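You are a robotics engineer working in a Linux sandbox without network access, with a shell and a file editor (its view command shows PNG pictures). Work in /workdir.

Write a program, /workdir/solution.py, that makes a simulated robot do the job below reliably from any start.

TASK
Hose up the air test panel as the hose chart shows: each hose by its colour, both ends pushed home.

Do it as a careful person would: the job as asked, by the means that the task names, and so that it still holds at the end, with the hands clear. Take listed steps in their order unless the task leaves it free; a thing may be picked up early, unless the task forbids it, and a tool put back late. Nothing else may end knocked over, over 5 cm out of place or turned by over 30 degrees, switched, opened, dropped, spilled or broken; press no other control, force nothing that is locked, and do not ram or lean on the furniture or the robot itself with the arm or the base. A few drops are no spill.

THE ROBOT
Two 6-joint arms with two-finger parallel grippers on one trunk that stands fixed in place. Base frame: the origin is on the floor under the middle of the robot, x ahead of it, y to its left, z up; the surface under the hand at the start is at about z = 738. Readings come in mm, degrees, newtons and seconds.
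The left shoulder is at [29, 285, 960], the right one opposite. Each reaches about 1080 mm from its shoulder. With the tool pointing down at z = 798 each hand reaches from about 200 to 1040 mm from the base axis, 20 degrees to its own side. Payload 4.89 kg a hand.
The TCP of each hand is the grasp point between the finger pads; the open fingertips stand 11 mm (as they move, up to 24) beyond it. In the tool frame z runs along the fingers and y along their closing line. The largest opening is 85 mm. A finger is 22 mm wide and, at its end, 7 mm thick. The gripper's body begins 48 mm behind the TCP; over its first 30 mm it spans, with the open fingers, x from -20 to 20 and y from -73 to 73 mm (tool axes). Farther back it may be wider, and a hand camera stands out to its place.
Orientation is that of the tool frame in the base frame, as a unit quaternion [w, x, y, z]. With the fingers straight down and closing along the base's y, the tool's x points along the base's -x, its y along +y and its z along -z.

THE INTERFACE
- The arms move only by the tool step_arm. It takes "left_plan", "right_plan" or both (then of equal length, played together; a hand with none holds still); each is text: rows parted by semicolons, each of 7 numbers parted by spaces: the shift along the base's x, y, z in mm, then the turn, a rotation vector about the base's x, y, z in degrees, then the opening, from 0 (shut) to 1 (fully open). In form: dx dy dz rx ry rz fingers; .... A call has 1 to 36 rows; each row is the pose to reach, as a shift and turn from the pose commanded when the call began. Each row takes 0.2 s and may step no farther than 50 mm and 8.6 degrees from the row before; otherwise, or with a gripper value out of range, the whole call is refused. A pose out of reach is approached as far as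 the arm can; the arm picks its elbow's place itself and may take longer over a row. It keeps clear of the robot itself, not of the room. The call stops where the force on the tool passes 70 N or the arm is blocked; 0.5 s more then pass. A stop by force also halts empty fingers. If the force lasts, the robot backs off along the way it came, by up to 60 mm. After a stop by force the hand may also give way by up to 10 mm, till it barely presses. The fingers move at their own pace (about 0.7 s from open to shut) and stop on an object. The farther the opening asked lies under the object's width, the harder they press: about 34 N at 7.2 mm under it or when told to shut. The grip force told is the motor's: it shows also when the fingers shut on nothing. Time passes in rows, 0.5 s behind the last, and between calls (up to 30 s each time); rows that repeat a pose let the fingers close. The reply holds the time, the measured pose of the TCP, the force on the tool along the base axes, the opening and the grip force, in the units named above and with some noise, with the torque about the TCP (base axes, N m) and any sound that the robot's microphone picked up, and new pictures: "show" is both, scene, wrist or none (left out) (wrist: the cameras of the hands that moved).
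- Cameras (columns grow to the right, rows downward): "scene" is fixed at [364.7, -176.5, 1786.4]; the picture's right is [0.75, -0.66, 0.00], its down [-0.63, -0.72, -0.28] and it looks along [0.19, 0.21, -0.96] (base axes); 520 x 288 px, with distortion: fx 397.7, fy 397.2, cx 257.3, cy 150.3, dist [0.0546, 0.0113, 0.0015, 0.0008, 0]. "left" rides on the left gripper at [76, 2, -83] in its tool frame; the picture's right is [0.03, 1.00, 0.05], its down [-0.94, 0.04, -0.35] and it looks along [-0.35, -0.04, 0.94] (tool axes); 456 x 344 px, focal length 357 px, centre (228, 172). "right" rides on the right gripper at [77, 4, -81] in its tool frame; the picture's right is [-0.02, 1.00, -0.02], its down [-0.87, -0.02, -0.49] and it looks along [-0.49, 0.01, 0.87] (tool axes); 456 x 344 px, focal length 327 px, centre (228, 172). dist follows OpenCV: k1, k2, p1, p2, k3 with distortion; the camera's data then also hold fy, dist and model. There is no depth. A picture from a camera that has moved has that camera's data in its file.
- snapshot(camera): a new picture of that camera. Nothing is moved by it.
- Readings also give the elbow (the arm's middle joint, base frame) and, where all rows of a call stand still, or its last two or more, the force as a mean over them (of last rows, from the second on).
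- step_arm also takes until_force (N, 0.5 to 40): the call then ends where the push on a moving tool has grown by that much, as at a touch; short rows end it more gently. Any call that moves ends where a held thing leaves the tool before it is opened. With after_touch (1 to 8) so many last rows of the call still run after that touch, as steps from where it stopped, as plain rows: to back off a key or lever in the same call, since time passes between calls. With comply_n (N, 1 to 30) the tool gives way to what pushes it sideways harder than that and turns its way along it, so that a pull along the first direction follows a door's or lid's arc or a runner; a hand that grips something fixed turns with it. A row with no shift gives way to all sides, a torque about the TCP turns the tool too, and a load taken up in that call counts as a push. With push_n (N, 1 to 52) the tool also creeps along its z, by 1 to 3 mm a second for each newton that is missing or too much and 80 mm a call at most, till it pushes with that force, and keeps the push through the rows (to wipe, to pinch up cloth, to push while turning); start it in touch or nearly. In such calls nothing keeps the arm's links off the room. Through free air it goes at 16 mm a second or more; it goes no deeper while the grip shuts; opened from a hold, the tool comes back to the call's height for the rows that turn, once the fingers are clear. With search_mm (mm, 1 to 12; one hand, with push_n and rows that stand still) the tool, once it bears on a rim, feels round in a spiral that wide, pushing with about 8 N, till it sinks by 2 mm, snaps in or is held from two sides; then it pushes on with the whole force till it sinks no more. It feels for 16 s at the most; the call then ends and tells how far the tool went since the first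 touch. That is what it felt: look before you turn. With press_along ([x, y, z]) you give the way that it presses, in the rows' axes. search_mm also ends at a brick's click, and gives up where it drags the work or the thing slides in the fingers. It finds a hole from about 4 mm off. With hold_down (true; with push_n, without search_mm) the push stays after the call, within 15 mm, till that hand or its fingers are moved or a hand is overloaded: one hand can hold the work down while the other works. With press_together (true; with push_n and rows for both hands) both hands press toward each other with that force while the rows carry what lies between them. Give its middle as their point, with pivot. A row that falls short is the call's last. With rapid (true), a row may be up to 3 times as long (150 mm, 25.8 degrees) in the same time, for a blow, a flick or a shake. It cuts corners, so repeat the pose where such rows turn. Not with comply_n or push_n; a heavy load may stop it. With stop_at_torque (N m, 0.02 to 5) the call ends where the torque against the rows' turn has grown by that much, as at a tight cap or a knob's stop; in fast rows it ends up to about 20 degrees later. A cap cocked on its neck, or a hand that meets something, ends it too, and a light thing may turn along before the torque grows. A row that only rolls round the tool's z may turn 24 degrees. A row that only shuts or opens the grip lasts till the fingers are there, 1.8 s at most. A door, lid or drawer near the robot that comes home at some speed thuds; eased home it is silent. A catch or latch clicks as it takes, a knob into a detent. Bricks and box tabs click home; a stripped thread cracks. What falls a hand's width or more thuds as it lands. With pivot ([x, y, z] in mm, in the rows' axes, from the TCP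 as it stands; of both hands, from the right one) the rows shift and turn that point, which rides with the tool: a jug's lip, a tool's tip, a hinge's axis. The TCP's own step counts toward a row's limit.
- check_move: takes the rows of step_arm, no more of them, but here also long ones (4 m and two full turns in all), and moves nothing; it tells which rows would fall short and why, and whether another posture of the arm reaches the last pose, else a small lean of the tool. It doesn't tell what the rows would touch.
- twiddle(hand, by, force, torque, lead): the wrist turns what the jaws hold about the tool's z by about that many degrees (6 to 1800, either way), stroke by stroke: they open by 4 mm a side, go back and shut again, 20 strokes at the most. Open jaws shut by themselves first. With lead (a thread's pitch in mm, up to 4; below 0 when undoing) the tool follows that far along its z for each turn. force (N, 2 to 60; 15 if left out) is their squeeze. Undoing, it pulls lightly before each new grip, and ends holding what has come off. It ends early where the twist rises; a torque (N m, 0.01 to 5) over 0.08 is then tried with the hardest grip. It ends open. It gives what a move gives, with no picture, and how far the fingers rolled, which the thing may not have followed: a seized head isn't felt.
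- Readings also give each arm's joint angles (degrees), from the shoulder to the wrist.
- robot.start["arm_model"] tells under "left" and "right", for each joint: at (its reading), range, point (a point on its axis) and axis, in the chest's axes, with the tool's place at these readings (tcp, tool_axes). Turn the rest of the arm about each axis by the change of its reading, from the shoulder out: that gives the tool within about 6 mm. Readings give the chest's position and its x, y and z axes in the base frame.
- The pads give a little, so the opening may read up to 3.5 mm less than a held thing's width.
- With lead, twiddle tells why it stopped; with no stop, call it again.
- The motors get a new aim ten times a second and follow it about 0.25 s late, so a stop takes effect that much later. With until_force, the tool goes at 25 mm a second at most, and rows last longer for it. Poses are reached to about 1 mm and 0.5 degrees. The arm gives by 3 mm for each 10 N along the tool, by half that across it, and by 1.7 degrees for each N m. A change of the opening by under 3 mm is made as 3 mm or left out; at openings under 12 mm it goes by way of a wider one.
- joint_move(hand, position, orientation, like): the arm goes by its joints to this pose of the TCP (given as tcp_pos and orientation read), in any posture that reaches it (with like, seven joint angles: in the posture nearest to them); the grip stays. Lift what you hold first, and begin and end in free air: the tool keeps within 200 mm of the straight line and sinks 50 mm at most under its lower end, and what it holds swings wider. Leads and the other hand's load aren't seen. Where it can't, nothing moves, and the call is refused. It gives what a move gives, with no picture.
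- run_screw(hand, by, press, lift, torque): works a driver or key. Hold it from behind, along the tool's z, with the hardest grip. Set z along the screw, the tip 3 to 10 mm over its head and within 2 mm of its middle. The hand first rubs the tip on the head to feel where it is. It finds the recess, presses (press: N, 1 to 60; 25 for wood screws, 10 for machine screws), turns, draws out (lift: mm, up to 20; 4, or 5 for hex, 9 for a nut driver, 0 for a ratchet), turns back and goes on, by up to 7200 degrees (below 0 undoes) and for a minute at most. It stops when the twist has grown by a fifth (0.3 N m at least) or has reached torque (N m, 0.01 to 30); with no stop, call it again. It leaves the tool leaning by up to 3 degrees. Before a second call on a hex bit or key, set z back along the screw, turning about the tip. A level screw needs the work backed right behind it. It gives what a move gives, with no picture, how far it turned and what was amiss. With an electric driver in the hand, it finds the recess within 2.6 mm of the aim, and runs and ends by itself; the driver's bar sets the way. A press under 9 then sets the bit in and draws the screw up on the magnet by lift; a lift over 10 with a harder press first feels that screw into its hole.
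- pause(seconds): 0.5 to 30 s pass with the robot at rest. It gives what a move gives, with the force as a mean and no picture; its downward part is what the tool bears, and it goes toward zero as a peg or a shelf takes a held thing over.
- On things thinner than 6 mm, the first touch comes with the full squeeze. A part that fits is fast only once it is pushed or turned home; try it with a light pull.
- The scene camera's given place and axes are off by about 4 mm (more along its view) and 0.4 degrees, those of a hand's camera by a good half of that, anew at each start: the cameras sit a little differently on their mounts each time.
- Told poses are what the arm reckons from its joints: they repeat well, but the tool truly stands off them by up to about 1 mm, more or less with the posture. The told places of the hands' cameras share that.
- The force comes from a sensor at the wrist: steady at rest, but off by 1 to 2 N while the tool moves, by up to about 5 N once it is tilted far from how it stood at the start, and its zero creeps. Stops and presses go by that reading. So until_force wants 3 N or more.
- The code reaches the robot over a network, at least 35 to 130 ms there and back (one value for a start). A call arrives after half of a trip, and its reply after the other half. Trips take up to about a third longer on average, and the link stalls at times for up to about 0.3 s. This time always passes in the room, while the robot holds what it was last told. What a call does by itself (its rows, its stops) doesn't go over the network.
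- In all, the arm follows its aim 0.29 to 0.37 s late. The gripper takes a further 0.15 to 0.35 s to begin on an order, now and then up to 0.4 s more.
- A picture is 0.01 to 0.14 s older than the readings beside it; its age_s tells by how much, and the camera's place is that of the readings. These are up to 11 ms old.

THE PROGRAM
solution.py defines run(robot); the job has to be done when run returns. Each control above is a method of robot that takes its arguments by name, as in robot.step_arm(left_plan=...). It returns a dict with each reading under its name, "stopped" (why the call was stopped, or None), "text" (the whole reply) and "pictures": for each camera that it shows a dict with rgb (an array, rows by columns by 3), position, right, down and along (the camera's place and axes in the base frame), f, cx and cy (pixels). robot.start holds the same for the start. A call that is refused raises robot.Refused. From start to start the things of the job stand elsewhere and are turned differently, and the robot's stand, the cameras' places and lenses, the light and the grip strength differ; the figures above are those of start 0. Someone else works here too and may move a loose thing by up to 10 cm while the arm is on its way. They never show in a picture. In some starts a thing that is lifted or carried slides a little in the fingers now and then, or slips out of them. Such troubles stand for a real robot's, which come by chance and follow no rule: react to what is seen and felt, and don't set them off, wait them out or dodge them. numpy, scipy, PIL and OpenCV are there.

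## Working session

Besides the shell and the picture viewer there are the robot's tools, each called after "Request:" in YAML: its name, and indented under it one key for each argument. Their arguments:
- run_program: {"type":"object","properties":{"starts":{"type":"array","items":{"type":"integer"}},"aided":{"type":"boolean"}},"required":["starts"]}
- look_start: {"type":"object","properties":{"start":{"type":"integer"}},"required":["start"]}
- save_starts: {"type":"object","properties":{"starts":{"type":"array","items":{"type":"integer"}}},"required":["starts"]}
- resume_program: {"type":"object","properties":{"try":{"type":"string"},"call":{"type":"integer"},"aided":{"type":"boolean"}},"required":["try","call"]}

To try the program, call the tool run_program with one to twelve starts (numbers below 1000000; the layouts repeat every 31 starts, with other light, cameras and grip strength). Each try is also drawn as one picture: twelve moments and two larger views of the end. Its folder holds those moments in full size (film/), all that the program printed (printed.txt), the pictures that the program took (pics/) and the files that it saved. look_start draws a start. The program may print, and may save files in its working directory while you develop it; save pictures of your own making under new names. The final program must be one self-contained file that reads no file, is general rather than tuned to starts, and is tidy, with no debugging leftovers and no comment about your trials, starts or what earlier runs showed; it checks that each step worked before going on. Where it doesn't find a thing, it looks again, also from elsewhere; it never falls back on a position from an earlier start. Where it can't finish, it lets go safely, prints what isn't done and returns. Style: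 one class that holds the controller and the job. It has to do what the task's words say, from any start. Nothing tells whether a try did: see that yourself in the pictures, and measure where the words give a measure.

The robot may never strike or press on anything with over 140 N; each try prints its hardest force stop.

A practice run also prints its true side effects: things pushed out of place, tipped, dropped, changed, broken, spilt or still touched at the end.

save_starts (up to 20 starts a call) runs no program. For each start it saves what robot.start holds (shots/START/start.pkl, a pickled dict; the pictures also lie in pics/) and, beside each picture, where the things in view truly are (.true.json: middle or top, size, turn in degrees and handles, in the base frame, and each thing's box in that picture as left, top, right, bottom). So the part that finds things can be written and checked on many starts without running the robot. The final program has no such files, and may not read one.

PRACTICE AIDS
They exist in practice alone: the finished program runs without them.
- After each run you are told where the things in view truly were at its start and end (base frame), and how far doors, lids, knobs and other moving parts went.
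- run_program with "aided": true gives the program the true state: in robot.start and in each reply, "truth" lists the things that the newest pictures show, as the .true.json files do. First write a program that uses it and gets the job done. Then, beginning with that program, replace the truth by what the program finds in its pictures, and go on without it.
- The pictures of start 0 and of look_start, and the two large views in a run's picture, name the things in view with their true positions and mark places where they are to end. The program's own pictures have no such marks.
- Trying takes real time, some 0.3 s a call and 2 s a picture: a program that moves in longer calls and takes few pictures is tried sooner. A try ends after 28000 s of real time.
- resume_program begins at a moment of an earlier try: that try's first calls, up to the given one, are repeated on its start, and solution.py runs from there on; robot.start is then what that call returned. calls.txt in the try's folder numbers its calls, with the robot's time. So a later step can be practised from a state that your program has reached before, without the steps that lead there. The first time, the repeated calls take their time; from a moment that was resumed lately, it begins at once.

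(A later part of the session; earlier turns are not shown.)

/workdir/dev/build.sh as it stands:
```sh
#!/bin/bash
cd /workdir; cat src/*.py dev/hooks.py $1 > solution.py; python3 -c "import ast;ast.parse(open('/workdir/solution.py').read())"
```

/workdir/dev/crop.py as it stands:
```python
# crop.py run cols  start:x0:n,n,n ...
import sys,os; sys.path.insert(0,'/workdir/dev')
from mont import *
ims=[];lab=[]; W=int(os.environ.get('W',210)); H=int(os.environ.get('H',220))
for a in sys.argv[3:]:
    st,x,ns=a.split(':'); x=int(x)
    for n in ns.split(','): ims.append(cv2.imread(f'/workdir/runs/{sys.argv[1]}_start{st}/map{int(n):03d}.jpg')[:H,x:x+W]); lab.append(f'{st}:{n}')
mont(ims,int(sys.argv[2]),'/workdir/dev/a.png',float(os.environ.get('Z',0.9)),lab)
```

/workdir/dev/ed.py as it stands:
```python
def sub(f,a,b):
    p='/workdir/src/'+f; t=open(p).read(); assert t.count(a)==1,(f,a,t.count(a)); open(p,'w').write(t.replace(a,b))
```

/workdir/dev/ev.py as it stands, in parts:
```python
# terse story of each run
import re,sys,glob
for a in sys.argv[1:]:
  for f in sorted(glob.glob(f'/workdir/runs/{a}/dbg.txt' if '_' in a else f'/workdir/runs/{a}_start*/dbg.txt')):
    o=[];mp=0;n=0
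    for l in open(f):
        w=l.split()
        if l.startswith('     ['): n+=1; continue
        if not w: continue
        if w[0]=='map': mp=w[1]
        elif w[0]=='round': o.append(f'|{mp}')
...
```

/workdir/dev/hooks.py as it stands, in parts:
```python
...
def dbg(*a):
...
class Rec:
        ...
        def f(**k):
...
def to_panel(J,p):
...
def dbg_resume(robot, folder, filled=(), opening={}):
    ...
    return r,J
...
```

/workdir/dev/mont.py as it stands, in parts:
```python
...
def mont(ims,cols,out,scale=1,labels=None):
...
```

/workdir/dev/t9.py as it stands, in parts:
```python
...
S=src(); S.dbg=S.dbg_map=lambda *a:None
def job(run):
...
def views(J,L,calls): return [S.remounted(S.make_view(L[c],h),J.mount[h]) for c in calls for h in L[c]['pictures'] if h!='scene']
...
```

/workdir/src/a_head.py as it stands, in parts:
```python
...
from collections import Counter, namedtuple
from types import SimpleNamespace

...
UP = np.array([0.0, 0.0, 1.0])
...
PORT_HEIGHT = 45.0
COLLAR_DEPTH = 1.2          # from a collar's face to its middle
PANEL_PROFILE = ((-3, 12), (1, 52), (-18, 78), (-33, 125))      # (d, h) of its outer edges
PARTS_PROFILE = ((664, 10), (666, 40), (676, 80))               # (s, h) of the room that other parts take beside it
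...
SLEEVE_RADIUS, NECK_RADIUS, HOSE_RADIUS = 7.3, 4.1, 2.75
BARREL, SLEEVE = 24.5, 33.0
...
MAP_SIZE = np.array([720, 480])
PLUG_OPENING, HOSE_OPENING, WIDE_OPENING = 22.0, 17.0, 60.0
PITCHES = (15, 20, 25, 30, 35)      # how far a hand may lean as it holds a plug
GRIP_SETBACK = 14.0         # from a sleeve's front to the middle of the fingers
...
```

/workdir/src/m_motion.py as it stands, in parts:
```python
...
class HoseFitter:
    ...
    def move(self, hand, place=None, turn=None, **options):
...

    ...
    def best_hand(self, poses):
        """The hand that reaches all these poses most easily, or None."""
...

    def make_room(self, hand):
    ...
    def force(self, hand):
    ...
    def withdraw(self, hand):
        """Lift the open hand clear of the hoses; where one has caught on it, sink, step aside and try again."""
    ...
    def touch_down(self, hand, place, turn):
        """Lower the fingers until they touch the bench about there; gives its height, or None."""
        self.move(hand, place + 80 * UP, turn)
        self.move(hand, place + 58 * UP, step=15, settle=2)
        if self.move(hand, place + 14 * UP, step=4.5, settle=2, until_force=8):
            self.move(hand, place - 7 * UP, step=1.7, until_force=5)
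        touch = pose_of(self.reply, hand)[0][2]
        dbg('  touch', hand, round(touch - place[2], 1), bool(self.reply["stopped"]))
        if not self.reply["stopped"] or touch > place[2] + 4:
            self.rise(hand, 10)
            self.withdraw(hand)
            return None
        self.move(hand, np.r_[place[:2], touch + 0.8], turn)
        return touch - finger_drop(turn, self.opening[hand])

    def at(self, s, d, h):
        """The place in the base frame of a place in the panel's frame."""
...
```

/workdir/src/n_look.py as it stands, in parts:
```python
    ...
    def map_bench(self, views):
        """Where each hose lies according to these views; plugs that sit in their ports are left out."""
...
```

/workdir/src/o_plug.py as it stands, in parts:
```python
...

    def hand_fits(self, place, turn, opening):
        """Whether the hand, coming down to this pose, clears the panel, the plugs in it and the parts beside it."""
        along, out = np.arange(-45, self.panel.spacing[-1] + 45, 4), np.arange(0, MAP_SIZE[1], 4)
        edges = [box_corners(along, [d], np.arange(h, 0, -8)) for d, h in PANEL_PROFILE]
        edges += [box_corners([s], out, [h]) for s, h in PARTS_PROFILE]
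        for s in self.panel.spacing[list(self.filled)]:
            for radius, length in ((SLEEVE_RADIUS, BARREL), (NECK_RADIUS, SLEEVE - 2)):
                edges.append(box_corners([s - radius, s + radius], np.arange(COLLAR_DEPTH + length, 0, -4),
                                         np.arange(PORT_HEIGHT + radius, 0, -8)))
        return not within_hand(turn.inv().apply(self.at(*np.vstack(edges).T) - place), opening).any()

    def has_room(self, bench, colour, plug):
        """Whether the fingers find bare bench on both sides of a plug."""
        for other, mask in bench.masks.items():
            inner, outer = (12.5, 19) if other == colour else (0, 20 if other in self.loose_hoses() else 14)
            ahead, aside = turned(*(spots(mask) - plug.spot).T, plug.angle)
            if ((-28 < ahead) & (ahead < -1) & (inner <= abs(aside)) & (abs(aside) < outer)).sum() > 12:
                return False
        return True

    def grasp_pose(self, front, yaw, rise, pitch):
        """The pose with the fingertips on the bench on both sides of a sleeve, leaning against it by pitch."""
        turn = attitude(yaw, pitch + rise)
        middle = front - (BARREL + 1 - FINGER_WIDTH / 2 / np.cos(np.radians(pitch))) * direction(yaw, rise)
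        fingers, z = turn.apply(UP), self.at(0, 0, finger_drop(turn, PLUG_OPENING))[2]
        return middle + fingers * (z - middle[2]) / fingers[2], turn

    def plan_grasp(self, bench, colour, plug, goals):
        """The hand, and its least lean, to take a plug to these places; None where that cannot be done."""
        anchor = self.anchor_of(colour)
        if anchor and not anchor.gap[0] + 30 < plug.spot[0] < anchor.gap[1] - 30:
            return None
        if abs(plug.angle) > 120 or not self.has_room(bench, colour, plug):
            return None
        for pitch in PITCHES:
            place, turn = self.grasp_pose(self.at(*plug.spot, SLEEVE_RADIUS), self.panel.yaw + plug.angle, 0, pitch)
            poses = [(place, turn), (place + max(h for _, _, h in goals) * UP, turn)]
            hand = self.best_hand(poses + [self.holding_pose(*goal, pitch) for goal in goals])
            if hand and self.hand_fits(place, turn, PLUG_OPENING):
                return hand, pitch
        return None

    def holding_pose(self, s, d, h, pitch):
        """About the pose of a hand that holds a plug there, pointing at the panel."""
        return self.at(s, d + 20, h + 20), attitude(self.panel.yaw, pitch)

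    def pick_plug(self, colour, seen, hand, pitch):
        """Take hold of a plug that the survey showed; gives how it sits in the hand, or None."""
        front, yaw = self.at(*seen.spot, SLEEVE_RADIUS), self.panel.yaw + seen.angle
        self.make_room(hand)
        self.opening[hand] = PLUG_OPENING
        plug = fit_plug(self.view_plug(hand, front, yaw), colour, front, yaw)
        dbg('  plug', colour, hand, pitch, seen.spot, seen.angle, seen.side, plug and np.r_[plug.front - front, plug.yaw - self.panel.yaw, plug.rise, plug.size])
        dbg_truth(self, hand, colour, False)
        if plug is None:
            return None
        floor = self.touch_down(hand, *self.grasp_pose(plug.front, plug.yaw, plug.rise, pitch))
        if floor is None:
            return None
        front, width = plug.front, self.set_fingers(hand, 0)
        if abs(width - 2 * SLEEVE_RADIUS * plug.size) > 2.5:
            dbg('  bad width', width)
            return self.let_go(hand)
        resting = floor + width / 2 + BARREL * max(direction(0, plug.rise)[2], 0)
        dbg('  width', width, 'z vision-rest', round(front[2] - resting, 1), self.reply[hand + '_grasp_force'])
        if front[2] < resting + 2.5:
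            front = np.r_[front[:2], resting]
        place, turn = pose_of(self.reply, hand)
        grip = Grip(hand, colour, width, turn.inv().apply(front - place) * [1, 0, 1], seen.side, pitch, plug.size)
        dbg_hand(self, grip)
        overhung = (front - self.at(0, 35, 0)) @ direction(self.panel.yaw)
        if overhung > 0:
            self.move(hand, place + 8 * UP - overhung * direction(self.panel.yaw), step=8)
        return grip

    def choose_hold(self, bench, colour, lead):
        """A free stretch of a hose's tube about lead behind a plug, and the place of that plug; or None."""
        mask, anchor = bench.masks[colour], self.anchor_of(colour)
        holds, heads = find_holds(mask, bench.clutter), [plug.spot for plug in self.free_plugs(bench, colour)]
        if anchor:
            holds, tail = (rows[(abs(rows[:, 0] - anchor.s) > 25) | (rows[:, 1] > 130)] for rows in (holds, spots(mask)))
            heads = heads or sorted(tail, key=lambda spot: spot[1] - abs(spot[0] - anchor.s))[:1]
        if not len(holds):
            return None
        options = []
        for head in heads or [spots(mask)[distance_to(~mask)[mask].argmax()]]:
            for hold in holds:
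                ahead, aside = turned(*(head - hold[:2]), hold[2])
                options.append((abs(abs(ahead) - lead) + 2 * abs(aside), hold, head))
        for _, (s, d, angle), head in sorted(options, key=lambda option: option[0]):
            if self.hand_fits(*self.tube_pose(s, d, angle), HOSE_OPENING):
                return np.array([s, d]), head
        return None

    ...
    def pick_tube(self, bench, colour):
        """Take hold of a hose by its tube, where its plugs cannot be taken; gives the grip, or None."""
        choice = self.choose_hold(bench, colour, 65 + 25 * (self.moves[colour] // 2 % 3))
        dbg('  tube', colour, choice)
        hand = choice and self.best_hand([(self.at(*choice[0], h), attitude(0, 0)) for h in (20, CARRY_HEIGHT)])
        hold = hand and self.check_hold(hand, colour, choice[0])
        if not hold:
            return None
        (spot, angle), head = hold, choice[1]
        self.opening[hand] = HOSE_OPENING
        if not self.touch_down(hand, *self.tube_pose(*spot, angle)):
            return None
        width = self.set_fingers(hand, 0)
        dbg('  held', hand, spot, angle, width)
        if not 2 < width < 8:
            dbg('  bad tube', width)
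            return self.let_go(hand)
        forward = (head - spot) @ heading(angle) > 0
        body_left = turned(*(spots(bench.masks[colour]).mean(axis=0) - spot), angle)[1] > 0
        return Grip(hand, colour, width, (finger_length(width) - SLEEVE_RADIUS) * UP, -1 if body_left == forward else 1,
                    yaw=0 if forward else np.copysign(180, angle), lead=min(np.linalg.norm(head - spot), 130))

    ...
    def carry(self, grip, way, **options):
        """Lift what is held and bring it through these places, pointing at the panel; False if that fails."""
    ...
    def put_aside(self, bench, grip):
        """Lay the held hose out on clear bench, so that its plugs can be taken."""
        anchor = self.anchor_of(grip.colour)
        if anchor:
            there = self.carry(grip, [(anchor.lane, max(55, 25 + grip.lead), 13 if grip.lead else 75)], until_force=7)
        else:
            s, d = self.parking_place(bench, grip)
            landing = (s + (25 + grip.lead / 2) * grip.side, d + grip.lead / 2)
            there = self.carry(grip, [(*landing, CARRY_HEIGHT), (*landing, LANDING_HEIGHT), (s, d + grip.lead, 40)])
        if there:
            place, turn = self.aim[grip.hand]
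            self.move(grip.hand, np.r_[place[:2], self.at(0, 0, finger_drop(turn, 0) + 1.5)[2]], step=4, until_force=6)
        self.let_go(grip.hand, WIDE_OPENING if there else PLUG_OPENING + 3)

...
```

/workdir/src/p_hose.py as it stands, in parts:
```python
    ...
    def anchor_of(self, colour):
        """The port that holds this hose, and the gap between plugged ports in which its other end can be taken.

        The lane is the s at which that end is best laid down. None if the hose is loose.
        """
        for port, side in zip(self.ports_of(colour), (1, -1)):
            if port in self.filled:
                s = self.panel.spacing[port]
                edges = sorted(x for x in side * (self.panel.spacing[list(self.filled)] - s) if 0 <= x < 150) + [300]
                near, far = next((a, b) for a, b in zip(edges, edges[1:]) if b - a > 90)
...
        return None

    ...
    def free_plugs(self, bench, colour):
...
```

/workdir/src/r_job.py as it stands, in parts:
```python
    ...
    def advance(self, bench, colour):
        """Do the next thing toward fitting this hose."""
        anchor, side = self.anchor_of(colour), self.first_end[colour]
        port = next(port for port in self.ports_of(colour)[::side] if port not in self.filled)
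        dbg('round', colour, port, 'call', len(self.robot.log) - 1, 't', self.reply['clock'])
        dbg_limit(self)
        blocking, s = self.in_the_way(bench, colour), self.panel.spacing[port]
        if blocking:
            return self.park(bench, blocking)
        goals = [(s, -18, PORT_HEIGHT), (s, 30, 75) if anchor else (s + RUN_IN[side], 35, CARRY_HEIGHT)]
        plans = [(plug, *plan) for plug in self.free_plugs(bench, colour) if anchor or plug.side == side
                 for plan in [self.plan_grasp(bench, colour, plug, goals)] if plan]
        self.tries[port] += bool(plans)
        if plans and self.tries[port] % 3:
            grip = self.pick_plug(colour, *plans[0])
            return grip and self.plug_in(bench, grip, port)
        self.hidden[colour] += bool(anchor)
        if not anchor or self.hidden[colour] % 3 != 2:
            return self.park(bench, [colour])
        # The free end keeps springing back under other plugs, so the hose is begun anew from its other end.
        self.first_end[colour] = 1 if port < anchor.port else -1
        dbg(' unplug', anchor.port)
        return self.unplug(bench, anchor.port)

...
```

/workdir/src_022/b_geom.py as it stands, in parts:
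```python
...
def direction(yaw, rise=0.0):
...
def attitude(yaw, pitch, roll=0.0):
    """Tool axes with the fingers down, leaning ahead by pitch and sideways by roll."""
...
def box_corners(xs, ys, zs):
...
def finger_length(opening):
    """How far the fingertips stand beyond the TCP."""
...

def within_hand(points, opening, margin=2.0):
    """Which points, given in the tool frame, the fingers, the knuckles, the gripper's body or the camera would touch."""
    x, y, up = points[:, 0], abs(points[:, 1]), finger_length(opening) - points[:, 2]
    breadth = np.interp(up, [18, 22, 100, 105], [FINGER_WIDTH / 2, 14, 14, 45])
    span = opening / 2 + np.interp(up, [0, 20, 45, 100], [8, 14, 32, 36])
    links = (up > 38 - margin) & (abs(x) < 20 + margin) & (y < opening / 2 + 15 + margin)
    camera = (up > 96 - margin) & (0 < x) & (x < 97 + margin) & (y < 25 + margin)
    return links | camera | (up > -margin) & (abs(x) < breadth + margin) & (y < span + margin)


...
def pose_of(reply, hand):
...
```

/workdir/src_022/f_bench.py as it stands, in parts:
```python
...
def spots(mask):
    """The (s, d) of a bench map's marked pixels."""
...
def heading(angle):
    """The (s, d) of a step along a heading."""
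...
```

```bash
cd /workdir; python3 dev/ev.py 025; grep -h "pull" runs/025_start*/dbg.txt | cut -c1-90 | head -50; grep -n "force" runs/025_start5/calls.txt | grep -v until | head
```

```text
025_start11 |0 Pgre |1 0+<113> |2 2+<119> |3 Pyel touch8.3 |4 Pyel |5 Pbla |6 1+<95> |7 Pyel T |9 U |10 4+<26> |11 Pyel T |13 Pyel T |15 U |16 1+<45> |17 Pyel T |19 Pyel T LOST 3.3 force BLOCKED [2.8,  BLOCKED [2.5,  BLOCKED [3.8,  |21 U |22 Pyel |23 Pyel T |25 Pyel |26 Pyel |27 Pyel T |29 Traceback (mos
025_start2 |0 Pblu |1 Pgre |2 0+<?> |3 2+<119> |4 Pbla |5 1+<138> |6 4+<189> |7 3+<143> |8 6+<190> |9 5+<135> |10 8+<174> |11 7+(32)<145> |12 9FAIL(29) |13 9+<180>
025_start3 |0 Pgre T |2 0+<144> |3 2+<120> |4 Pbla LOST 0.0 |5 1+<147> |6 Pbla |7 4+<190> |8 3+<155> |9 6+<190> |10 5+<140> |11 8+<175> |12 7+<148> |13 9+<180>
025_start5 |0 Pgre |1 Pblu T touch5.7 |3 Pblu T |5 0+(16)<106> |6 2+<121> |7 1+<118> |8 4+<190> |9 Pbla |10 3+<?> |11 6+<190> |12 5+<?> |13 8+<176> |14 7+<?> |15 Pbla T |17 U |18 9+<-36> |19 LOST 0.0 7FAIL LOST 0.0 |20 Pbla T |22 Pbla T |24 U |25 Pbla |26 7+<?> |27 Pbla T LOST 4.8 force |29 Pbla T LOST 4.8 force BLOCKED [1.4,  BLOCKED [2.3,  BLOCKED [-1.3, BLOCKED [5.6,  BLOCKED [0.2,  EMPTY? 8 [np.f |31 Pgre T-none |32 U |33 8+<36> |34 Pgre T bad tube 1.1 |36 Pgre T bad tube 1.7 |38 U |39 Traceback (mos
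025_start6 |0 Pgre |1 0+<131> |2 2+<121> |3 Pyel T |5 1+<113> |6 4+<191> |7 Pbla |8 3+<110> |9 6FAIL(19) |10 Pred T |12 U |13 6+<-28> |14 Pred T |16 3+<190> |17 5+<117> |18 8+<175> |19 7+<?> |20 9+<180>
025_start7 |0 Pgre |1 0+<114> |2 2+<120> |3 Pred |4 Pbla |5 1+<120> |6 4+<190> |7 3+<117> |8 6+<190> |9 5+<107> |10 8+<175> |11 7+<114> |12 9+<180>
025_start8 |0 Pgre |1 0+<114> |2 LOST 0.0 2FAIL LOST 0.0 |3 2+<120> |4 Pyel |5 Pbla |6 1+<113> |7 4+<190> |8 3+<108> |9 6+<190> |10 5+<66> |11 Pgre T |13 U |14 8+<?> |15 Pgre T |17 5+<175> |18 7+<96> |19 Pbla T LOST 4.8 force |21 U |22 9+<-49> |23 Pbla T |25 7+<180>
025_start9 |0 Pgre |1 Pbla |2 LOST 0.0 0FAIL LOST 0.0 |3 0+<115> |4 2+<120> |5 Pred T |7 Pyel |8 1FAIL(28) |9 1+<128> |10 4+<190> |11 3+<77> |12 Pred T |14 U |15 6+<?> |16 Pred T |18 3+(23)<190> |19 LOST 0.0 5FAIL LOST 0.0 |20 5+<?> |21 8+<176> |22 7+<?> |23 9+<180>
    pull [-0.29  0.35 -0.19] [15.08  0.08  1.02] 13.6 
    pull [-0.33  0.47 -0.27] [26.65  0.17  0.98] 13.6 
    pull [-3.86  0.41 -0.39] [34.58 -0.32  0.53] 13.6 
    pull [-16.     0.52  -0.54] [1.   0.66 0.85] 13.6  pop
    pull [-19.94   0.28  -0.04] [0.97 0.66 0.52] 13.6 
    pull [-0.38  0.23 -0.56] [15.69 -2.48  1.21] 13.6 
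    pull [-0.53  0.22 -0.73] [30.07 -4.05  1.23] 13.6 
    pull [-4.17  0.01 -0.73] [36.36 -4.86  0.87] 13.6 
    pull [-16.23   0.36  -0.34] [0.03 0.31 1.08] 13.6  pop
    pull [-20.17   0.12  -0.44] [0.3  0.64 0.91] 13.6 
    pull [-0.73  0.08  0.12] [15.07 -0.14  1.65] 13.6 
    pull [-0.74  0.14  0.08] [26.42 -0.06  1.66] 13.6 
    pull [-4.41  0.06  0.18] [34.27  0.12  0.75] 13.6 
    pull [-15.96   0.84   0.17] [0.99 0.1  1.  ] 13.6  pop
    pull [-20.11   0.14   0.77] [0.99 0.55 0.25] 13.6 
    pull [-0.51 -0.04 -0.12] [12.38  1.9   0.62] 14.8 
    pull [-3.27 -0.04 -0.05] [18.55  2.19  0.54] 14.8 
    pull [-12.33   0.11  -0.24] [ 3.66 -0.74  0.34] 14.8  pop
    pull [-16.54   0.21   0.26] [ 1.39 -0.36  0.37] 14.8 
    pull [-20.19  -0.15   0.16] [ 1.38 -0.66 -0.06] 14.8 
    pull [ 0.08  0.04 -0.52] [14.09  0.06  0.63] 14.8 
    pull [-3.   -0.14 -0.45] [18.21  0.11  0.56] 14.8 
    pull [-12.06   0.25  -0.68] [ 1.97 -0.58  0.38] 14.8  pop
    pull [-16.07   0.33   0.02] [ 1.17 -0.63  0.27] 14.8 
    pull [-19.6    0.16   0.02] [ 1.21 -0.29  0.21] 14.8 
    pull [0.21 0.14 0.87] [13.3   0.98  0.3 ] 14.8 
    pull [-2.37  0.19  0.91] [17.87  1.93  0.14] 14.8 
    pull [-11.79   0.54   0.85] [ 1.9  -0.54  0.01] 14.8  pop
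    pull [-15.83   0.26   0.25] [ 1.05 -0.41 -0.37] 14.8 
    pull [-19.73   0.43   0.35] [ 1.01 -0.02 -0.3 ] 14.8 
    pull [-0.53 -0.24 -0.17] [12.22  4.14 -0.02] 14.8 
    pull [-2.93  0.03 -0.16] [19.44  4.54 -0.1 ] 14.8 
    pull [-11.1   -0.44  -0.17] [ 5.38  2.28 -0.27] 14.8  pop
    pull [-16.26  -0.32  -0.45] [ 1.12  0.45 -0.05] 14.8 
    pull [-20.28  -0.34  -0.55] [1.27 0.11 0.23] 14.8 
    pull [ 0.08 -0.06 -0.2 ] [ 9.05 -1.48  0.64] 14.4 
    pull [-2.05 -0.41 -0.49] [17.62 -3.33  0.48] 14.4 
    pull [-11.9   -0.15  -0.28] [-0.21  0.53 -0.12] 14.4  pop
    pull [-15.71  -0.5   -0.38] [0.08 0.52 0.14] 14.4 
    pull [-19.82  -0.53   0.22] [-0.17  1.1   0.37] 14.4 
    pull [ 0.03  0.1  -0.27] [12.45  2.85  0.55] 14.5 
    pull [-3.35 -0.02 -0.33] [14.98  4.05 -0.05] 14.5 
    pull [-12.1   -0.37  -0.42] [ 1.02  0.95 -0.27] 14.5  pop
    pull [-16.    -0.42  -0.42] [ 0.94  1.22 -0.09] 14.5 
    pull [-20.19   0.13  -0.42] [-0.    0.6  -0.43] 14.5 
    pull [-2.16  0.23 -0.8 ] [12.18  2.08  0.53] 14.5 
    pull [-8.61  0.25 -0.87] [ 7.38  2.61 -0.05] 14.5 
    pull [-13.67   0.15  -0.94] [ 0.03  0.93 -0.02] 14.5  pop
    pull [-17.75  -0.39  -0.81] [0.42 0.85 0.15] 14.5 
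    pull [-22.04   0.07  -0.41] [ 0.    0.8  -0.12] 14.5 
```

```bash
cd /workdir; W=290 H=230 Z=0.9 python3 dev/crop.py 025 5 5:420:15,17,19,20,22,24,27,29,31 8:420:19,21,23,25 11:70:7,9,11,13,15,17,19,21 6:200:9,10,12,14
```

```text
(no output)
```

View /workdir/dev/a.png

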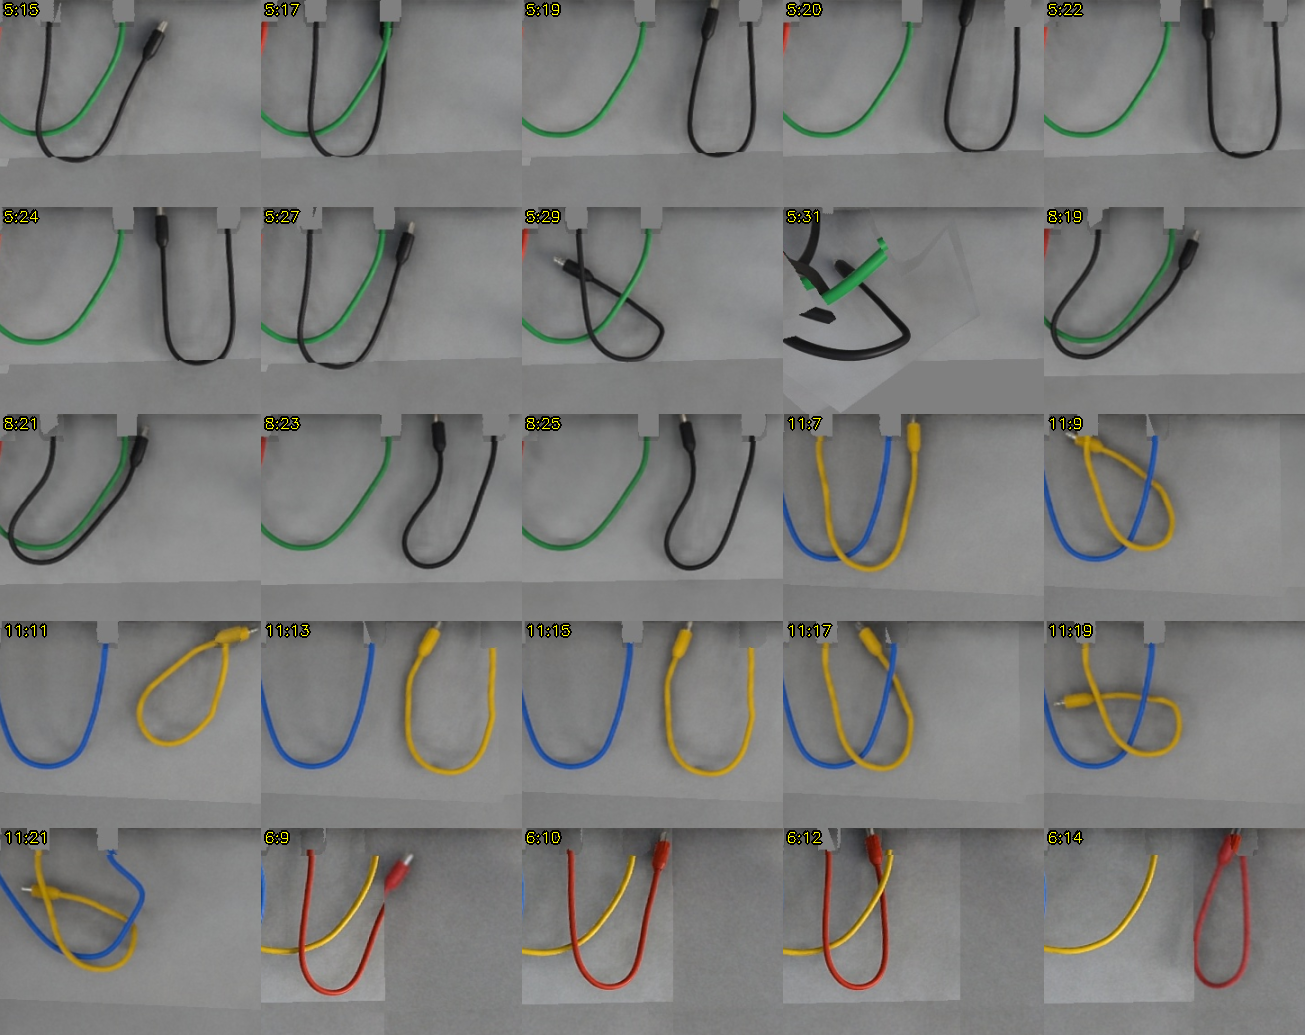

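```bash
cd /workdir; cat > dev/why.py <<'E'
# why.py run:map ...   (dry-run of plan_grasp at the round that followed that map)
import sys,re; sys.path.insert(0,'/workdir/dev')
from t9 import *
def state(run,mp,cache={}):
    if run not in cache: cache.clear(); cache[run]=job(run)
    J,L,_=cache[run]; f=set(); m=None
    for l in open(f'/workdir/runs/{run}/dbg.txt'):
        w=l.split()
        if not w: continue
        if w[0]=='map': m=int(w[1])
        if w[0]=='plugged' and w[2]=='True': f.add(int(w[1]))
        if w[0]=='unplug': f.discard(int(w[1]))
        if w[0]=='round' and m==mp: c=int(w[4]); col=w[1]; port=int(w[2]); break
    J.filled=dict.fromkeys(f); return J,J.map_bench(views(J,L,[c-2,c-1,c])),col,port
if __name__=='__main__':
  for a in sys.argv[2:]:
    st,ms=a.split(':')
    for mp in ms.split(','):
        J,b,col,port=state(f'{sys.argv[1]}_start{st}',int(mp)); s=J.panel.spacing[port]; an=J.anchor_of(col)
        P=J.free_plugs(b,col); goals=[(s,-18,45),(s,30,75)]
        if not P: print(st,mp,'no plug')
        for p in P:
            o=''
            for pitch in S.PITCHES:
                place,turn=J.grasp_pose(J.at(*p.spot,7.3),J.panel.yaw+p.angle,0,pitch)
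                h=J.best_hand([(place,turn),(place+75*S.UP,turn)]+[J.holding_pose(*g,pitch) for g in goals])
                o+=f" {pitch}{(h or '-')[0]}{'y' if J.hand_fits(place,turn,S.PLUG_OPENING) else 'n'}"
            print(st,mp,col,p.spot,p.angle,round(p.score,2),'gap',an and (p.spot[0]-np.array(an.gap)).round(),'room',J.has_room(b,col,p),o,J.plan_grasp(b,col,p,goals))
E
python3 dev/why.py 025 5:15,19,20,22,24,27 8:15,17,19,23,25 11:7,13,15 6:10,14,16 9:16,18
```

```text
5 15 black [524  33] -24 1.04 gap [  34. -191.] room True  15rn 20rn 25rn 30rn 35rn None
5 19 black [562   9] -18 1.1 gap [ 72. -33.] room True  15rn 20rn 25rn 30ry 35ry ('right', 30)
5 20 black [555  -1] -12 1.06 gap [ 65. -40.] room True  15rn 20rn 25rn 30rn 35rn None
5 22 black [531   9] 0 1.19 gap [ 41. -64.] room True  15rn 20rn 25rn 30rn 35rn None
5 24 black [529   9] 0 1.19 gap [ 39. -66.] room True  15rn 20rn 25rn 30rn 35rn None
5 27 black [513  28] -18 1.08 gap [  23. -202.] room True  15rn 20rn 25rn 30rn 35rn None
8 15 green [485  14] -48 0.94 gap [120.  -5.] room False  15rn 20rn 25rn 30rn 35rn None
8 17 green [436   9] -18 1.21 gap [ 71. -54.] room True  15ry 20ry 25ry 30ry 35ry ('right', 15)
8 19 black [516  37] -24 1.21 gap [  26. -199.] room True  15rn 20rn 25rn 30rn 35rn None
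8 23 black [545   9] 6 1.2 gap [ 55. -50.] room True  15rn 20rn 25rn 30rn 35rn None
8 25 black [530   9] 12 1.21 gap [ 40. -65.] room True  15rn 20rn 25rn 30ry 35ry ('right', 30)
11 7 yellow [145  11] 0 1.19 gap [  25. -205.] room True  15ln 20ln 25ln 30ln 35ln None
11 13 yellow [194  10] -30 1.17 gap [ 74. -46.] room True  15ln 20ln 25ln 30ln 35ln None
11 15 yellow [183  11] -24 1.17 gap [ 63. -57.] room True  15ln 20ln 25ln 30ln 35ln None
6 10 red [287  14] -12 1.2 gap [  47. -188.] room True  15ln 20ln 25ln 30ln 35ln None
6 14 red [342   7] -24 1.14 gap [102. -23.] room False  15ln 20ln 25ln 30ln 35ln None
6 16 red [291   9] 6 1.2 gap [ 51. -74.] room True  15ln 20ly 25ly 30ly 35ly ('left', 20)
9 16 red [360  23] -36 0.88 gap [120.  -5.] room True  15ln 20ln 25ln 30ln 35ln None
9 18 red [326   9] -18 1.19 gap [ 86. -39.] room True  15ln 20ly 25ly 30ly 35ly ('left', 20)
```

```bash
cd /workdir; grep -n -A22 "^ map 29" runs/025_start5/dbg.txt | cut -c1-150; python3 - <<'E'
import sys; sys.path.insert(0,'dev')
from t9 import *
from mont import mont
J,L,R=job('025_start5')
def tp(p): 
    v=np.array(p)-J.panel.ports[0]; return np.array([v@S.direction(J.panel.yaw-90),-v@S.direction(J.panel.yaw),v[2]+45]).round()
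c0=[c for c,_ in R][-7]
ims=[];lab=[]
for c in range(c0,c0+32):
    o=L[c]; p,T=S.pose_of(o,'right')
    print(c,tp(p),round(T.as_euler('ZYX',degrees=True)[0]%360-180),o['right_gripper_width'],o['right_force'],bool(o['stopped']))
    if 'right' in o['pictures']: ims.append(o['pictures']['right']['rgb'][:,:,::-1].copy()); lab.append(str(c))
mont(ims[1:5],2,'dev/a.png',1,lab[1:5])
E
```

```text
351: map 29
352-round black 9 call 633 t 1400.6
353- park ['black'] ['black'] black
354-  tube black (array([448,  91]), array([397,  62]))
355- map 30
356-  touch right -0.3 True
357-  held right [447  91] 60 4.8
358-  LOST 4.8 force
359-  BLOCKED [1.4, 6.8, -2.7]
360-  BLOCKED [2.3, 9.1, -3.0]
361-  BLOCKED [-1.3, 7.8, -3.0]
362-  BLOCKED [5.6, 2.9, -4.2]
363-  BLOCKED [0.2, 6.8, -3.2]
364-  EMPTY? 8 [np.float64(0.0)]
365- map 31
366-round green 8 call 657 t 1452.2
367- park ['green'] ['green'] green
368-  tube green None
369- map 32
370-round green 8 call 660 t 1459.9
371- unplug 5
372-    pull [0.21 0.14 0.87] [13.3   0.98  0.3 ] 14.8 
373-    pull [-2.37  0.19  0.91] [17.87  1.93  0.14] 14.8 
657 [492.  85. 304.] 5 85.1 [-1.0, 0.8, -0.1] False
658 [523. 337. 321.] 5 85.1 [-1.7, 0.6, -0.3] False
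659 [522. 189. 319.] 5 85.1 [-1.6, 1.0, -0.5] False
660 [522.  85. 303.] 5 85.1 [-0.7, 0.4, 0.0] False
661 [522.  85. 304.] 5 85.1 [-1.0, 0.4, -0.1] False
662 [314.  19. 140.] 5 22.4 [0.7, -0.2, 0.0] False
663 [314.  19.  60.] 5 22.4 [0.6, 0.6, 0.4] False
664 [315.  20.  60.] 5 14.8 [0.1, -1.6, 0.2] False
665 [315.  20.  60.] 5 14.8 [13.5, 2.0, 0.2] False
666 [315.  22.  60.] 5 14.8 [17.3, 2.6, 0.1] False
667 [314.  32.  60.] 5 14.8 [1.5, -0.3, -0.1] False
668 [314.  36.  59.] 5 14.8 [1.1, -0.4, -0.6] False
669 [314.  40.  59.] 5 14.8 [1.0, 0.1, -0.4] False
670 [314.  40.  60.] 5 14.8 [0.9, -0.4, -0.2] False
671 [315.  48.  60.] 5 14.8 [1.2, 0.2, -0.1] False
672 [314. 148. 125.] 5 14.8 [0.9, 0.0, -0.4] False
673 [314. 148. 250.] 5 14.8 [0.7, -0.1, -0.7] False
674 [380. 293. 250.] 5 14.8 [0.8, 0.7, -0.6] False
675 [380. 293. 165.] 5 14.8 [0.8, 0.2, 0.0] False
676 [355. 293.  55.] 5 14.8 [0.4, 0.4, 0.0] False
677 [355. 293.  29.] 5 14.8 [0.6, 0.1, 0.0] False
678 [355. 293.  29.] 5 59.9 [0.5, 0.2, 0.1] False
679 [355. 293. 201.] 5 59.9 [0.6, 0.3, -0.5] False
680 [462. 337. 321.] 5 85.1 [-1.9, 0.9, -0.3] False
681 [462. 190. 319.] 5 85.1 [-1.8, 0.7, -0.5] False
682 [462.  85. 304.] 5 85.1 [-1.0, 0.2, -0.4] False
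683 [462.  85. 304.] 5 85.1 [-1.0, 0.7, -0.3] False
684 [385. 329. 120.] 21 21.6 [-0.2, 0.2, 0.2] False
685 [395. 319. 120.] 85 21.6 [-0.6, 0.5, 0.0] False
686 [396. 330. 107.] 55 21.6 [0.7, 0.4, 0.4] False
687 [395. 329.  85.] 55 21.6 [0.5, 0.1, 0.1] False
688 [396. 330.  41.] 55 21.6 [0.6, 0.1, 0.5] False
```

View /workdir/dev/a.png

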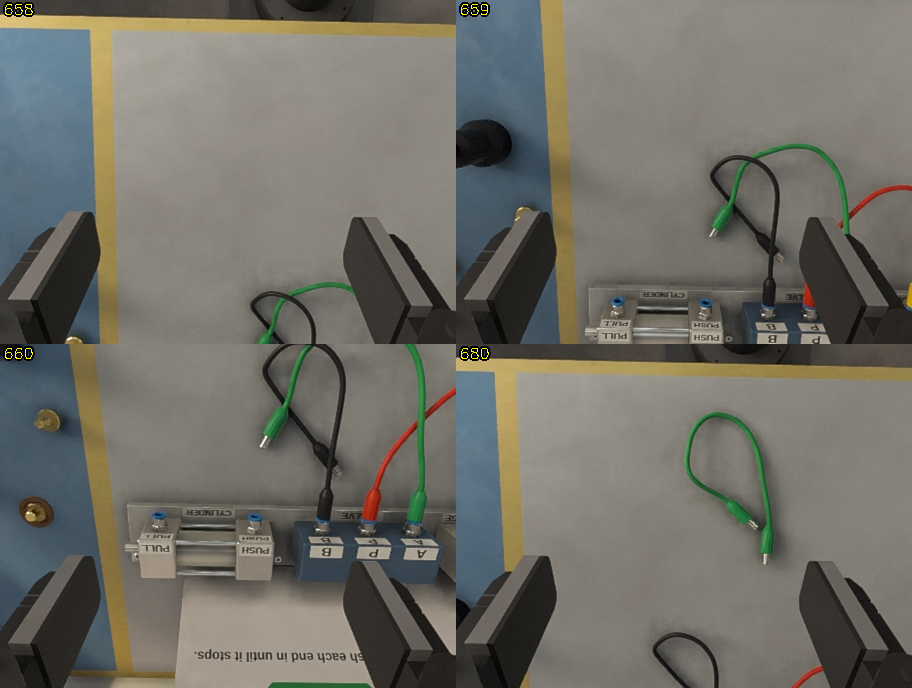

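```bash
cd /workdir; python3 - <<'E'
import sys; sys.path.insert(0,'dev')
from ed import sub
p='/workdir/src/o_plug.py'; t=open(p).read()
a=t.index('    def hand_fits('); b=t.index('    def has_room(')
t=t[:a]+'''    def hand_fits(self, place, turn, opening):
        """Whether the hand, coming down to this pose, clears the panel, the plugs in it and the parts beside it.

        The tubes of those plugs may be bent aside a little.
        """
        along, out = np.arange(-45, self.panel.spacing[-1] + 45, 4), np.arange(0, MAP_SIZE[1], 4)
        edges = [box_corners(along, [d + 2], np.arange(h, 0, -8)) for d, h in PANEL_PROFILE]
        edges += [box_corners([s - 2], out, [h]) for s, h in PARTS_PROFILE]
        for s in self.panel.spacing[list(self.filled)]:
            near = np.sign((place - self.at(s, 0, 0)) @ direction(self.panel.yaw - 90))
            for d in np.arange(0, 75, 3):
                radius = np.interp(d, [BARREL, SLEEVE, 75], [SLEEVE_RADIUS, NECK_RADIUS, -22])
                edges.append(box_corners([s + near * radius], [COLLAR_DEPTH + d], np.arange(PORT_HEIGHT + 2, 0, -8)))
        return not within_hand(turn.inv().apply(self.at(*np.vstack(edges).T) - place), opening).any()

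'''+t[b:]
a=t.index('    def plan_grasp('); b=t.index('    def holding_pose(')
t=t[:a]+'''    def plan_grasp(self, bench, colour, plug, goals):
        """The hand, its lean and its skew against a plug, to take that plug to these places; or None."""
        anchor, front = self.anchor_of(colour), self.at(*plug.spot, SLEEVE_RADIUS)
        if anchor and not anchor.gap[0] < (plug.spot - GRIP_SETBACK * heading(plug.angle))[0] < anchor.gap[1]:
            return None
        if abs(plug.angle) > 120 or not self.has_room(bench, colour, plug):
            return None
        for spare, skew, pitch in product((6, 3, 0), (0, 6, -6, 12, -12), PITCHES):
            place, turn = self.grasp_pose(front, self.panel.yaw + plug.angle, 0, pitch, skew)
            poses = [(place, turn), (place + max(h for _, _, h in goals) * UP, turn)]
            hand = self.best_hand(poses + [self.holding_pose(*goal, pitch) for goal in goals])
            if hand and self.hand_fits(place, turn, PLUG_OPENING + 2 * spare):
                return hand, pitch, skew
        return None

'''+t[b:]
open(p,'w').write(t)
sub('o_plug.py','def grasp_pose(self, front, yaw, rise, pitch):','def grasp_pose(self, front, yaw, rise, pitch, skew):')
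sub('o_plug.py','turn = attitude(yaw, pitch + rise)','turn = attitude(yaw + skew, pitch + rise)')
sub('o_plug.py','def pick_plug(self, colour, seen, hand, pitch):','def pick_plug(self, colour, seen, hand, pitch, skew):')
sub('o_plug.py','plug.rise, pitch))','plug.rise, pitch, skew))')
sub('a_head.py','from types import','from itertools import product\nfrom types import')
sub('b_geom.py','def within_hand(points, opening, margin=2.0):','def within_hand(points, opening):')
sub('b_geom.py','''    links = (up > 38 - margin) & (abs(x) < 20 + margin) & (y < opening / 2 + 15 + margin)
    camera = (up > 96 - margin) & (0 < x) & (x < 97 + margin) & (y < 25 + margin)
    return links | camera | (up > -margin) & (abs(x) < breadth + margin) & (y < span + margin)''','''    links = (up > 38) & (abs(x) < 20) & (y < opening / 2 + 15)
    camera = (up > 94) & (0 < x) & (x < 99) & (y < 27)
    return links | camera | (up > -1) & (abs(x) < breadth) & (y < span)''')
sub('p_hose.py','''                return SimpleNamespace(port=port, s=s, gap=sorted([s + side * near, s + side * far]),
                                       lane=s + side * min((near + far) / 2, near + 100))''','''                return SimpleNamespace(port=port, s=s, gap=sorted([s + side * (near + 20), s + side * (far - 20)]),
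                                       lane=None if near else s + side * min(far / 2 - 4, 65))''')
sub('p_hose.py','''        The lane is the s at which that end is best laid down. None if the hose is loose.''','''        The lane is the s at which that end can be laid down, unless it would spring back under another plug.
        None if the hose is loose.''')
sub('o_plug.py','''            there = self.carry(grip, [(anchor.lane, max(55, 25 + grip.lead), 13 if grip.lead else 75)], until_force=7)''','''            s = anchor.gap[0] + 70 if anchor.lane is None else anchor.lane
            there = self.carry(grip, [(s, max(55, 25 + grip.lead), 13 if grip.lead else 75)], until_force=7)''')
sub('o_plug.py','''            holds, tail = (rows[(abs(rows[:, 0] - anchor.s) > 25) | (rows[:, 1] > 130)] for rows in (holds, spots(mask)))''','''            holds, tail = (rows[(abs(rows[:, 0] - anchor.s) > 25) | (rows[:, 1] > 130)] for rows in (holds, spots(mask)))''')
sub('r_job.py','''        if not anchor or self.hidden[colour] % 3 != 2:''','''        if not anchor or anchor.lane is not None and self.hidden[colour] % 4:''')
sub('r_job.py','''        self.first_end[colour] = 1 if port < anchor.port else -1
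''','''        self.first_end[colour], self.hidden[colour] = 1 if port < anchor.port else -1, 0
''')
sub('a_head.py','-1: 55}','-1: 10}')
sub('o_plug.py','''choice = self.choose_hold(bench, colour, 65 + 25 * (self.moves[colour] // 2 % 3))''','''choice = self.choose_hold(bench, colour, 65 + (7 if self.anchor_of(colour) else 25) * (self.moves[colour] // 2 % 3))''')
sub('m_motion.py','''        if self.move(hand, place + 14 * UP, step=4.5, settle=2, until_force=8):
            self.move(hand, place - 7 * UP, step=1.7, until_force=5)
''','''        if self.move(hand, place + 14 * UP, step=4.5, settle=2, until_force=14):
            self.move(hand, place - 7 * UP, step=1.7, until_force=5)
            if self.aim[hand][0][2] > place[2] + 2:     # perhaps only a tube that the hand bends aside
                dbg('  early', round(self.aim[hand][0][2] - place[2], 1), self.force(hand))
                self.move(hand, place - 7 * UP, step=1.2, until_force=8)
''')
sub('m_motion.py',"dbg('  touch', hand, round(touch - place[2], 1), bool(self.reply[\"stopped\"]))","dbg('  touch', hand, round(touch - place[2], 1), self.force(hand), bool(self.reply[\"stopped\"]))")
t=open('dev/why.py').read().replace("p.angle,0,pitch)","p.angle,0,pitch,0)"); open('dev/why.py','w').write(t)
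E
time python3 dev/why.py 025 5:15,19,20,22,24,27 8:15,17,19,23,25 11:7,13,15 6:10,14,16 9:16,18 7:6,8,10,12 | cut -c1-140
```

```text
5 15 black [524  33] -24 1.04 gap [  14. -171.] room True  15rn 20rn 25rn 30rn 35rn None
5 19 black [562   9] -18 1.1 gap [ 52. -13.] room True  15rn 20rn 25rn 30ry 35ry ('right', 35, 0)
5 20 black [555  -1] -12 1.06 gap [ 45. -20.] room True  15rn 20rn 25rn 30rn 35rn None
5 22 black [531   9] 0 1.19 gap [ 21. -44.] room True  15rn 20rn 25rn 30rn 35rn ('right', 35, 12)
5 24 black [529   9] 0 1.19 gap [ 19. -46.] room True  15rn 20rn 25rn 30rn 35rn ('right', 35, 12)
5 27 black [513  28] -18 1.08 gap [   3. -182.] room True  15rn 20rn 25rn 30rn 35rn None
8 15 green [485  14] -48 0.94 gap [100.  15.] room False  15rn 20rn 25rn 30rn 35rn None
8 17 green [436   9] -18 1.21 gap [ 51. -34.] room True  15ry 20ry 25ry 30ry 35ry ('right', 15, 0)
8 19 black [516  37] -24 1.21 gap [   6. -179.] room True  15rn 20rn 25rn 30rn 35rn None
8 23 black [545   9] 6 1.2 gap [ 35. -30.] room True  15rn 20rn 25rn 30ry 35ry ('right', 30, -12)
8 25 black [530   9] 12 1.21 gap [ 20. -45.] room True  15rn 20rn 25ry 30ry 35ry ('right', 35, 0)
11 7 yellow [145  11] 0 1.19 gap [   5. -185.] room True  15ln 20ln 25ln 30ln 35ln None
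11 13 yellow [194  10] -30 1.17 gap [ 54. -26.] room True  15ln 20ln 25ly 30ly 35ly ('left', 25, 6)
11 15 yellow [183  11] -24 1.17 gap [ 43. -37.] room True  15ly 20ly 25ly 30ly 35ly ('left', 20, 12)
6 10 red [287  14] -12 1.2 gap [  27. -168.] room True  15ln 20ln 25ln 30ln 35ln ('left', 30, 12)
6 14 red [342   7] -24 1.14 gap [82. -3.] room False  15ln 20ln 25ln 30ln 35ln None
6 16 red [291   9] 6 1.2 gap [ 31. -54.] room True  15ly 20ly 25ly 30ly 35ly ('left', 20, 0)
9 16 red [360  23] -36 0.88 gap [100.  15.] room True  15ln 20ln 25ln 30ln 35ln None
9 18 red [326   9] -18 1.19 gap [ 66. -19.] room True  15ln 20ly 25ly 30ly 35ly ('left', 25, 0)
7 6 yellow [178  55] -42 1.2 gap [  38. -152.] room True  15ly 20ly 25ly 30ly 35ly ('left', 15, 0)
7 8 red [296  45] -36 1.2 gap [  36. -159.] room True  15ry 20ry 25ry 30ry 35ry ('right', 15, 6)
7 10 green [426  30] -24 1.17 gap [  41. -169.] room True  15ry 20ry 25ry 30ry 35ry ('right', 15, 0)
7 12 black [532  39] -30 0.96 gap [  22. -163.] room True  15rn 20rn 25rn 30rn 35rn None
real	0m24.039s
user	0m23.508s
sys	0m0.990s
```

```bash
cd /workdir; grep -A5 "^ map 12" runs/025_start7/dbg.txt | cut -c1-150; python3 - <<'E'
import sys; sys.path.insert(0,'dev')
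from t9 import *
J,L,R=job('025_start7')
c0=R[-1][0]
for c in range(c0+3,c0+11):
    o=L[c]; print(c,round(o['right_tcp_pos'][2]-J.at(0,0,0)[2],1),o['right_force'],bool(o['stopped']))
E
sed -i 's/\[SLEEVE_RADIUS, NECK_RADIUS, -22\]/[SLEEVE_RADIUS, NECK_RADIUS, -45]/' src/o_plug.py; python3 dev/why.py 025 5:15,22,27 8:19 11:7 6:10 7:12 | cut -c1-140
```

```text
 map 12
round black 9 call 400 t 815.8
  plug black right 30 [532  39] -30 -1 [ -2.91  -1.46   0.28 -32.43  -5.21   0.9 ]
   truth [([415, 10, 45], 0, 0), ([528, 49, 8], -33, -7)] tcp [536.  46. 118.]
  touch right 1.0 True
  width 14.0 z vision-rest -0.4 59.5
403 117.3 [0.0, 0.2, 0.2] False
404 106.6 [-0.1, -0.4, -0.2] False
405 84.2 [-0.3, -0.3, 0.5] False
406 40.7 [-0.1, -0.4, 0.3] False
407 27.7 [-0.2, -0.7, 2.0] True
408 28.5 [-0.2, -0.9, 1.9] False
409 28.4 [-0.1, -0.2, 0.4] False
5 15 black [524  33] -24 1.04 gap [  14. -171.] room True  15rn 20rn 25rn 30rn 35rn ('right', 35, 12)
5 22 black [531   9] 0 1.19 gap [ 21. -44.] room True  15rn 20rn 25rn 30rn 35rn ('right', 30, 12)
5 27 black [513  28] -18 1.08 gap [   3. -182.] room True  15rn 20rn 25rn 30rn 35rn None
8 19 black [516  37] -24 1.21 gap [   6. -179.] room True  15rn 20rn 25rn 30rn 35rn None
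11 7 yellow [145  11] 0 1.19 gap [   5. -185.] room True  15ln 20ln 25ln 30ln 35ln None
6 10 red [287  14] -12 1.2 gap [  27. -168.] room True  15ln 20ln 25ln 30ln 35ln ('left', 35, 12)
7 12 black [532  39] -30 0.96 gap [  22. -163.] room True  15rn 20rn 25rn 30rn 35rn ('right', 30, 12)Traceback (most recent call last):
  File "<stdin>", line 6, in <module>
KeyError: 'right_tcp_pos'
```

```bash
cd /workdir; cat > dev/run_exp4.py <<'E'
def run(robot):
    r,J=dbg_resume(robot,'016_start8',[0,1,2,3,4,6]); h='right'; s=J.panel.spacing[6]
    try:
        J.make_room(h); J.opening[h]=PLUG_OPENING
        turn=attitude(J.panel.yaw,15); fz=turn.apply(UP)
        def P(off,up): return J.at(s+off,25,45)+J.panel.offset[h]+(up-finger_length(22))*fz
        J.move(h,P(60,-60),turn)
        for up in (8,16,24,32,40):
            J.move(h,P(55,up),step=10); J.move(h,P(18,up),step=1.5,until_force=4)
            dbg('up',up,'span',round(to_panel(J,pose_of(J.reply,h)[0]-J.panel.offset[h])[0]-s-7.2,1),J.force(h)); J.move(h,P(55,up),step=10)
        J.withdraw(h)
        for off,d,a,pitch in ((36,10,0,35),(30,10,0,35),(25,10,0,35),(25,10,12,35),(34,33,-24,30),(23,28,-18,35),(23,28,-6,35),(26,37,-12,35),(26,37,-12,20)):
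            place,turn=J.grasp_pose(J.at(s+off,d,7.3)+J.panel.offset[h]*[1,1,0],J.panel.yaw+a,-4,pitch,0)
            J.move(h,place+80*UP,turn); o=[]
            for z in (40,30,20,12,6,1.5):
                ok=J.move(h,place+z*UP,step=4,settle=2,until_force=12); o.append(f'{z}:{J.force(h).round(1)}')
                if not ok: break
            J.withdraw(h); dbg(off,d,a,pitch,*o)
    except Exception: dbg(traceback.format_exc()); print('EXC')
E
dev/build.sh dev/run_exp4.py
```

```text
(no output)
```

Request:
resume_program:
  try: "016_start8"
  call: 406
  aided: true

```text
start 8: the program ran to its end; ended at 1083 s after 91 calls; force stops 0; side effects: none; picture: runs/026_start8/film.png
truly, at the start (base frame, mm): green air hose middle [581.0, 379.0, 752.0]; green hose plug middle [663.0, 317.0, 755.0], turned -151.0 degrees; green hose plug middle [613.0, 289.0, 755.0], turned -128.0 degrees; blue air hose middle [569.0, 127.0, 752.0]; blue hose plug middle [650.0, 190.0, 755.0], turned -71.0 degrees; blue hose plug middle [670.0, 128.0, 755.0], turned -71.0 degrees; black air hose middle [535.0, -16.0, 752.0]; black hose plug middle [600.0, 48.0, 755.0], turned -50.0 degrees; black hose plug middle [636.0, 10.0, 755.0], turned -46.0 degrees; yellow air hose middle [547.0, -69.0, 756.0]; yellow hose plug middle [657.0, -82.0, 756.0], turned -101.0 degrees; yellow hose plug middle [589.0, -165.0, 755.0], turned -137.0 degrees; red air hose middle [586.0, -279.0, 752.0]; red hose plug middle [647.0, -196.0, 755.0], turned -56.0 degrees; red hose plug middle [684.0, -252.0, 755.0], turned -55.0 degrees; black regulator bonnet middle [605.0, -403.0, 785.0], turned -56.0 degrees
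truly, at the end (base frame, mm): green air hose middle [345.0, -87.0, 752.0]; green hose plug middle [439.0, -57.0, 756.0], turned -94.0 degrees; green hose plug middle [439.0, -90.0, 756.0], turned -64.0 degrees; blue air hose middle [612.0, 245.0, 783.0]; blue hose plug middle [705.0, 306.0, 793.0], turned -88.0 degrees; blue hose plug middle [707.0, 186.0, 793.0], turned -90.0 degrees; black air hose middle [341.0, -232.0, 752.0]; black hose plug middle [429.0, -188.0, 756.0], turned -69.0 degrees; black hose plug middle [440.0, -282.0, 755.0], turned -87.0 degrees; yellow air hose middle [621.0, 160.0, 785.0]; yellow hose plug middle [706.0, 256.0, 793.0], turned -88.0 degrees; yellow hose plug middle [709.0, 66.0, 793.0], turned -90.0 degrees; red air hose middle [622.0, 35.0, 788.0]; red hose plug middle [708.0, 130.0, 793.0], turned -87.0 degrees; red hose plug middle [710.0, -58.0, 793.0], turned -91.0 degrees; hose chart middle [913.0, 14.0, 872.0], turned -89.0 degrees
```

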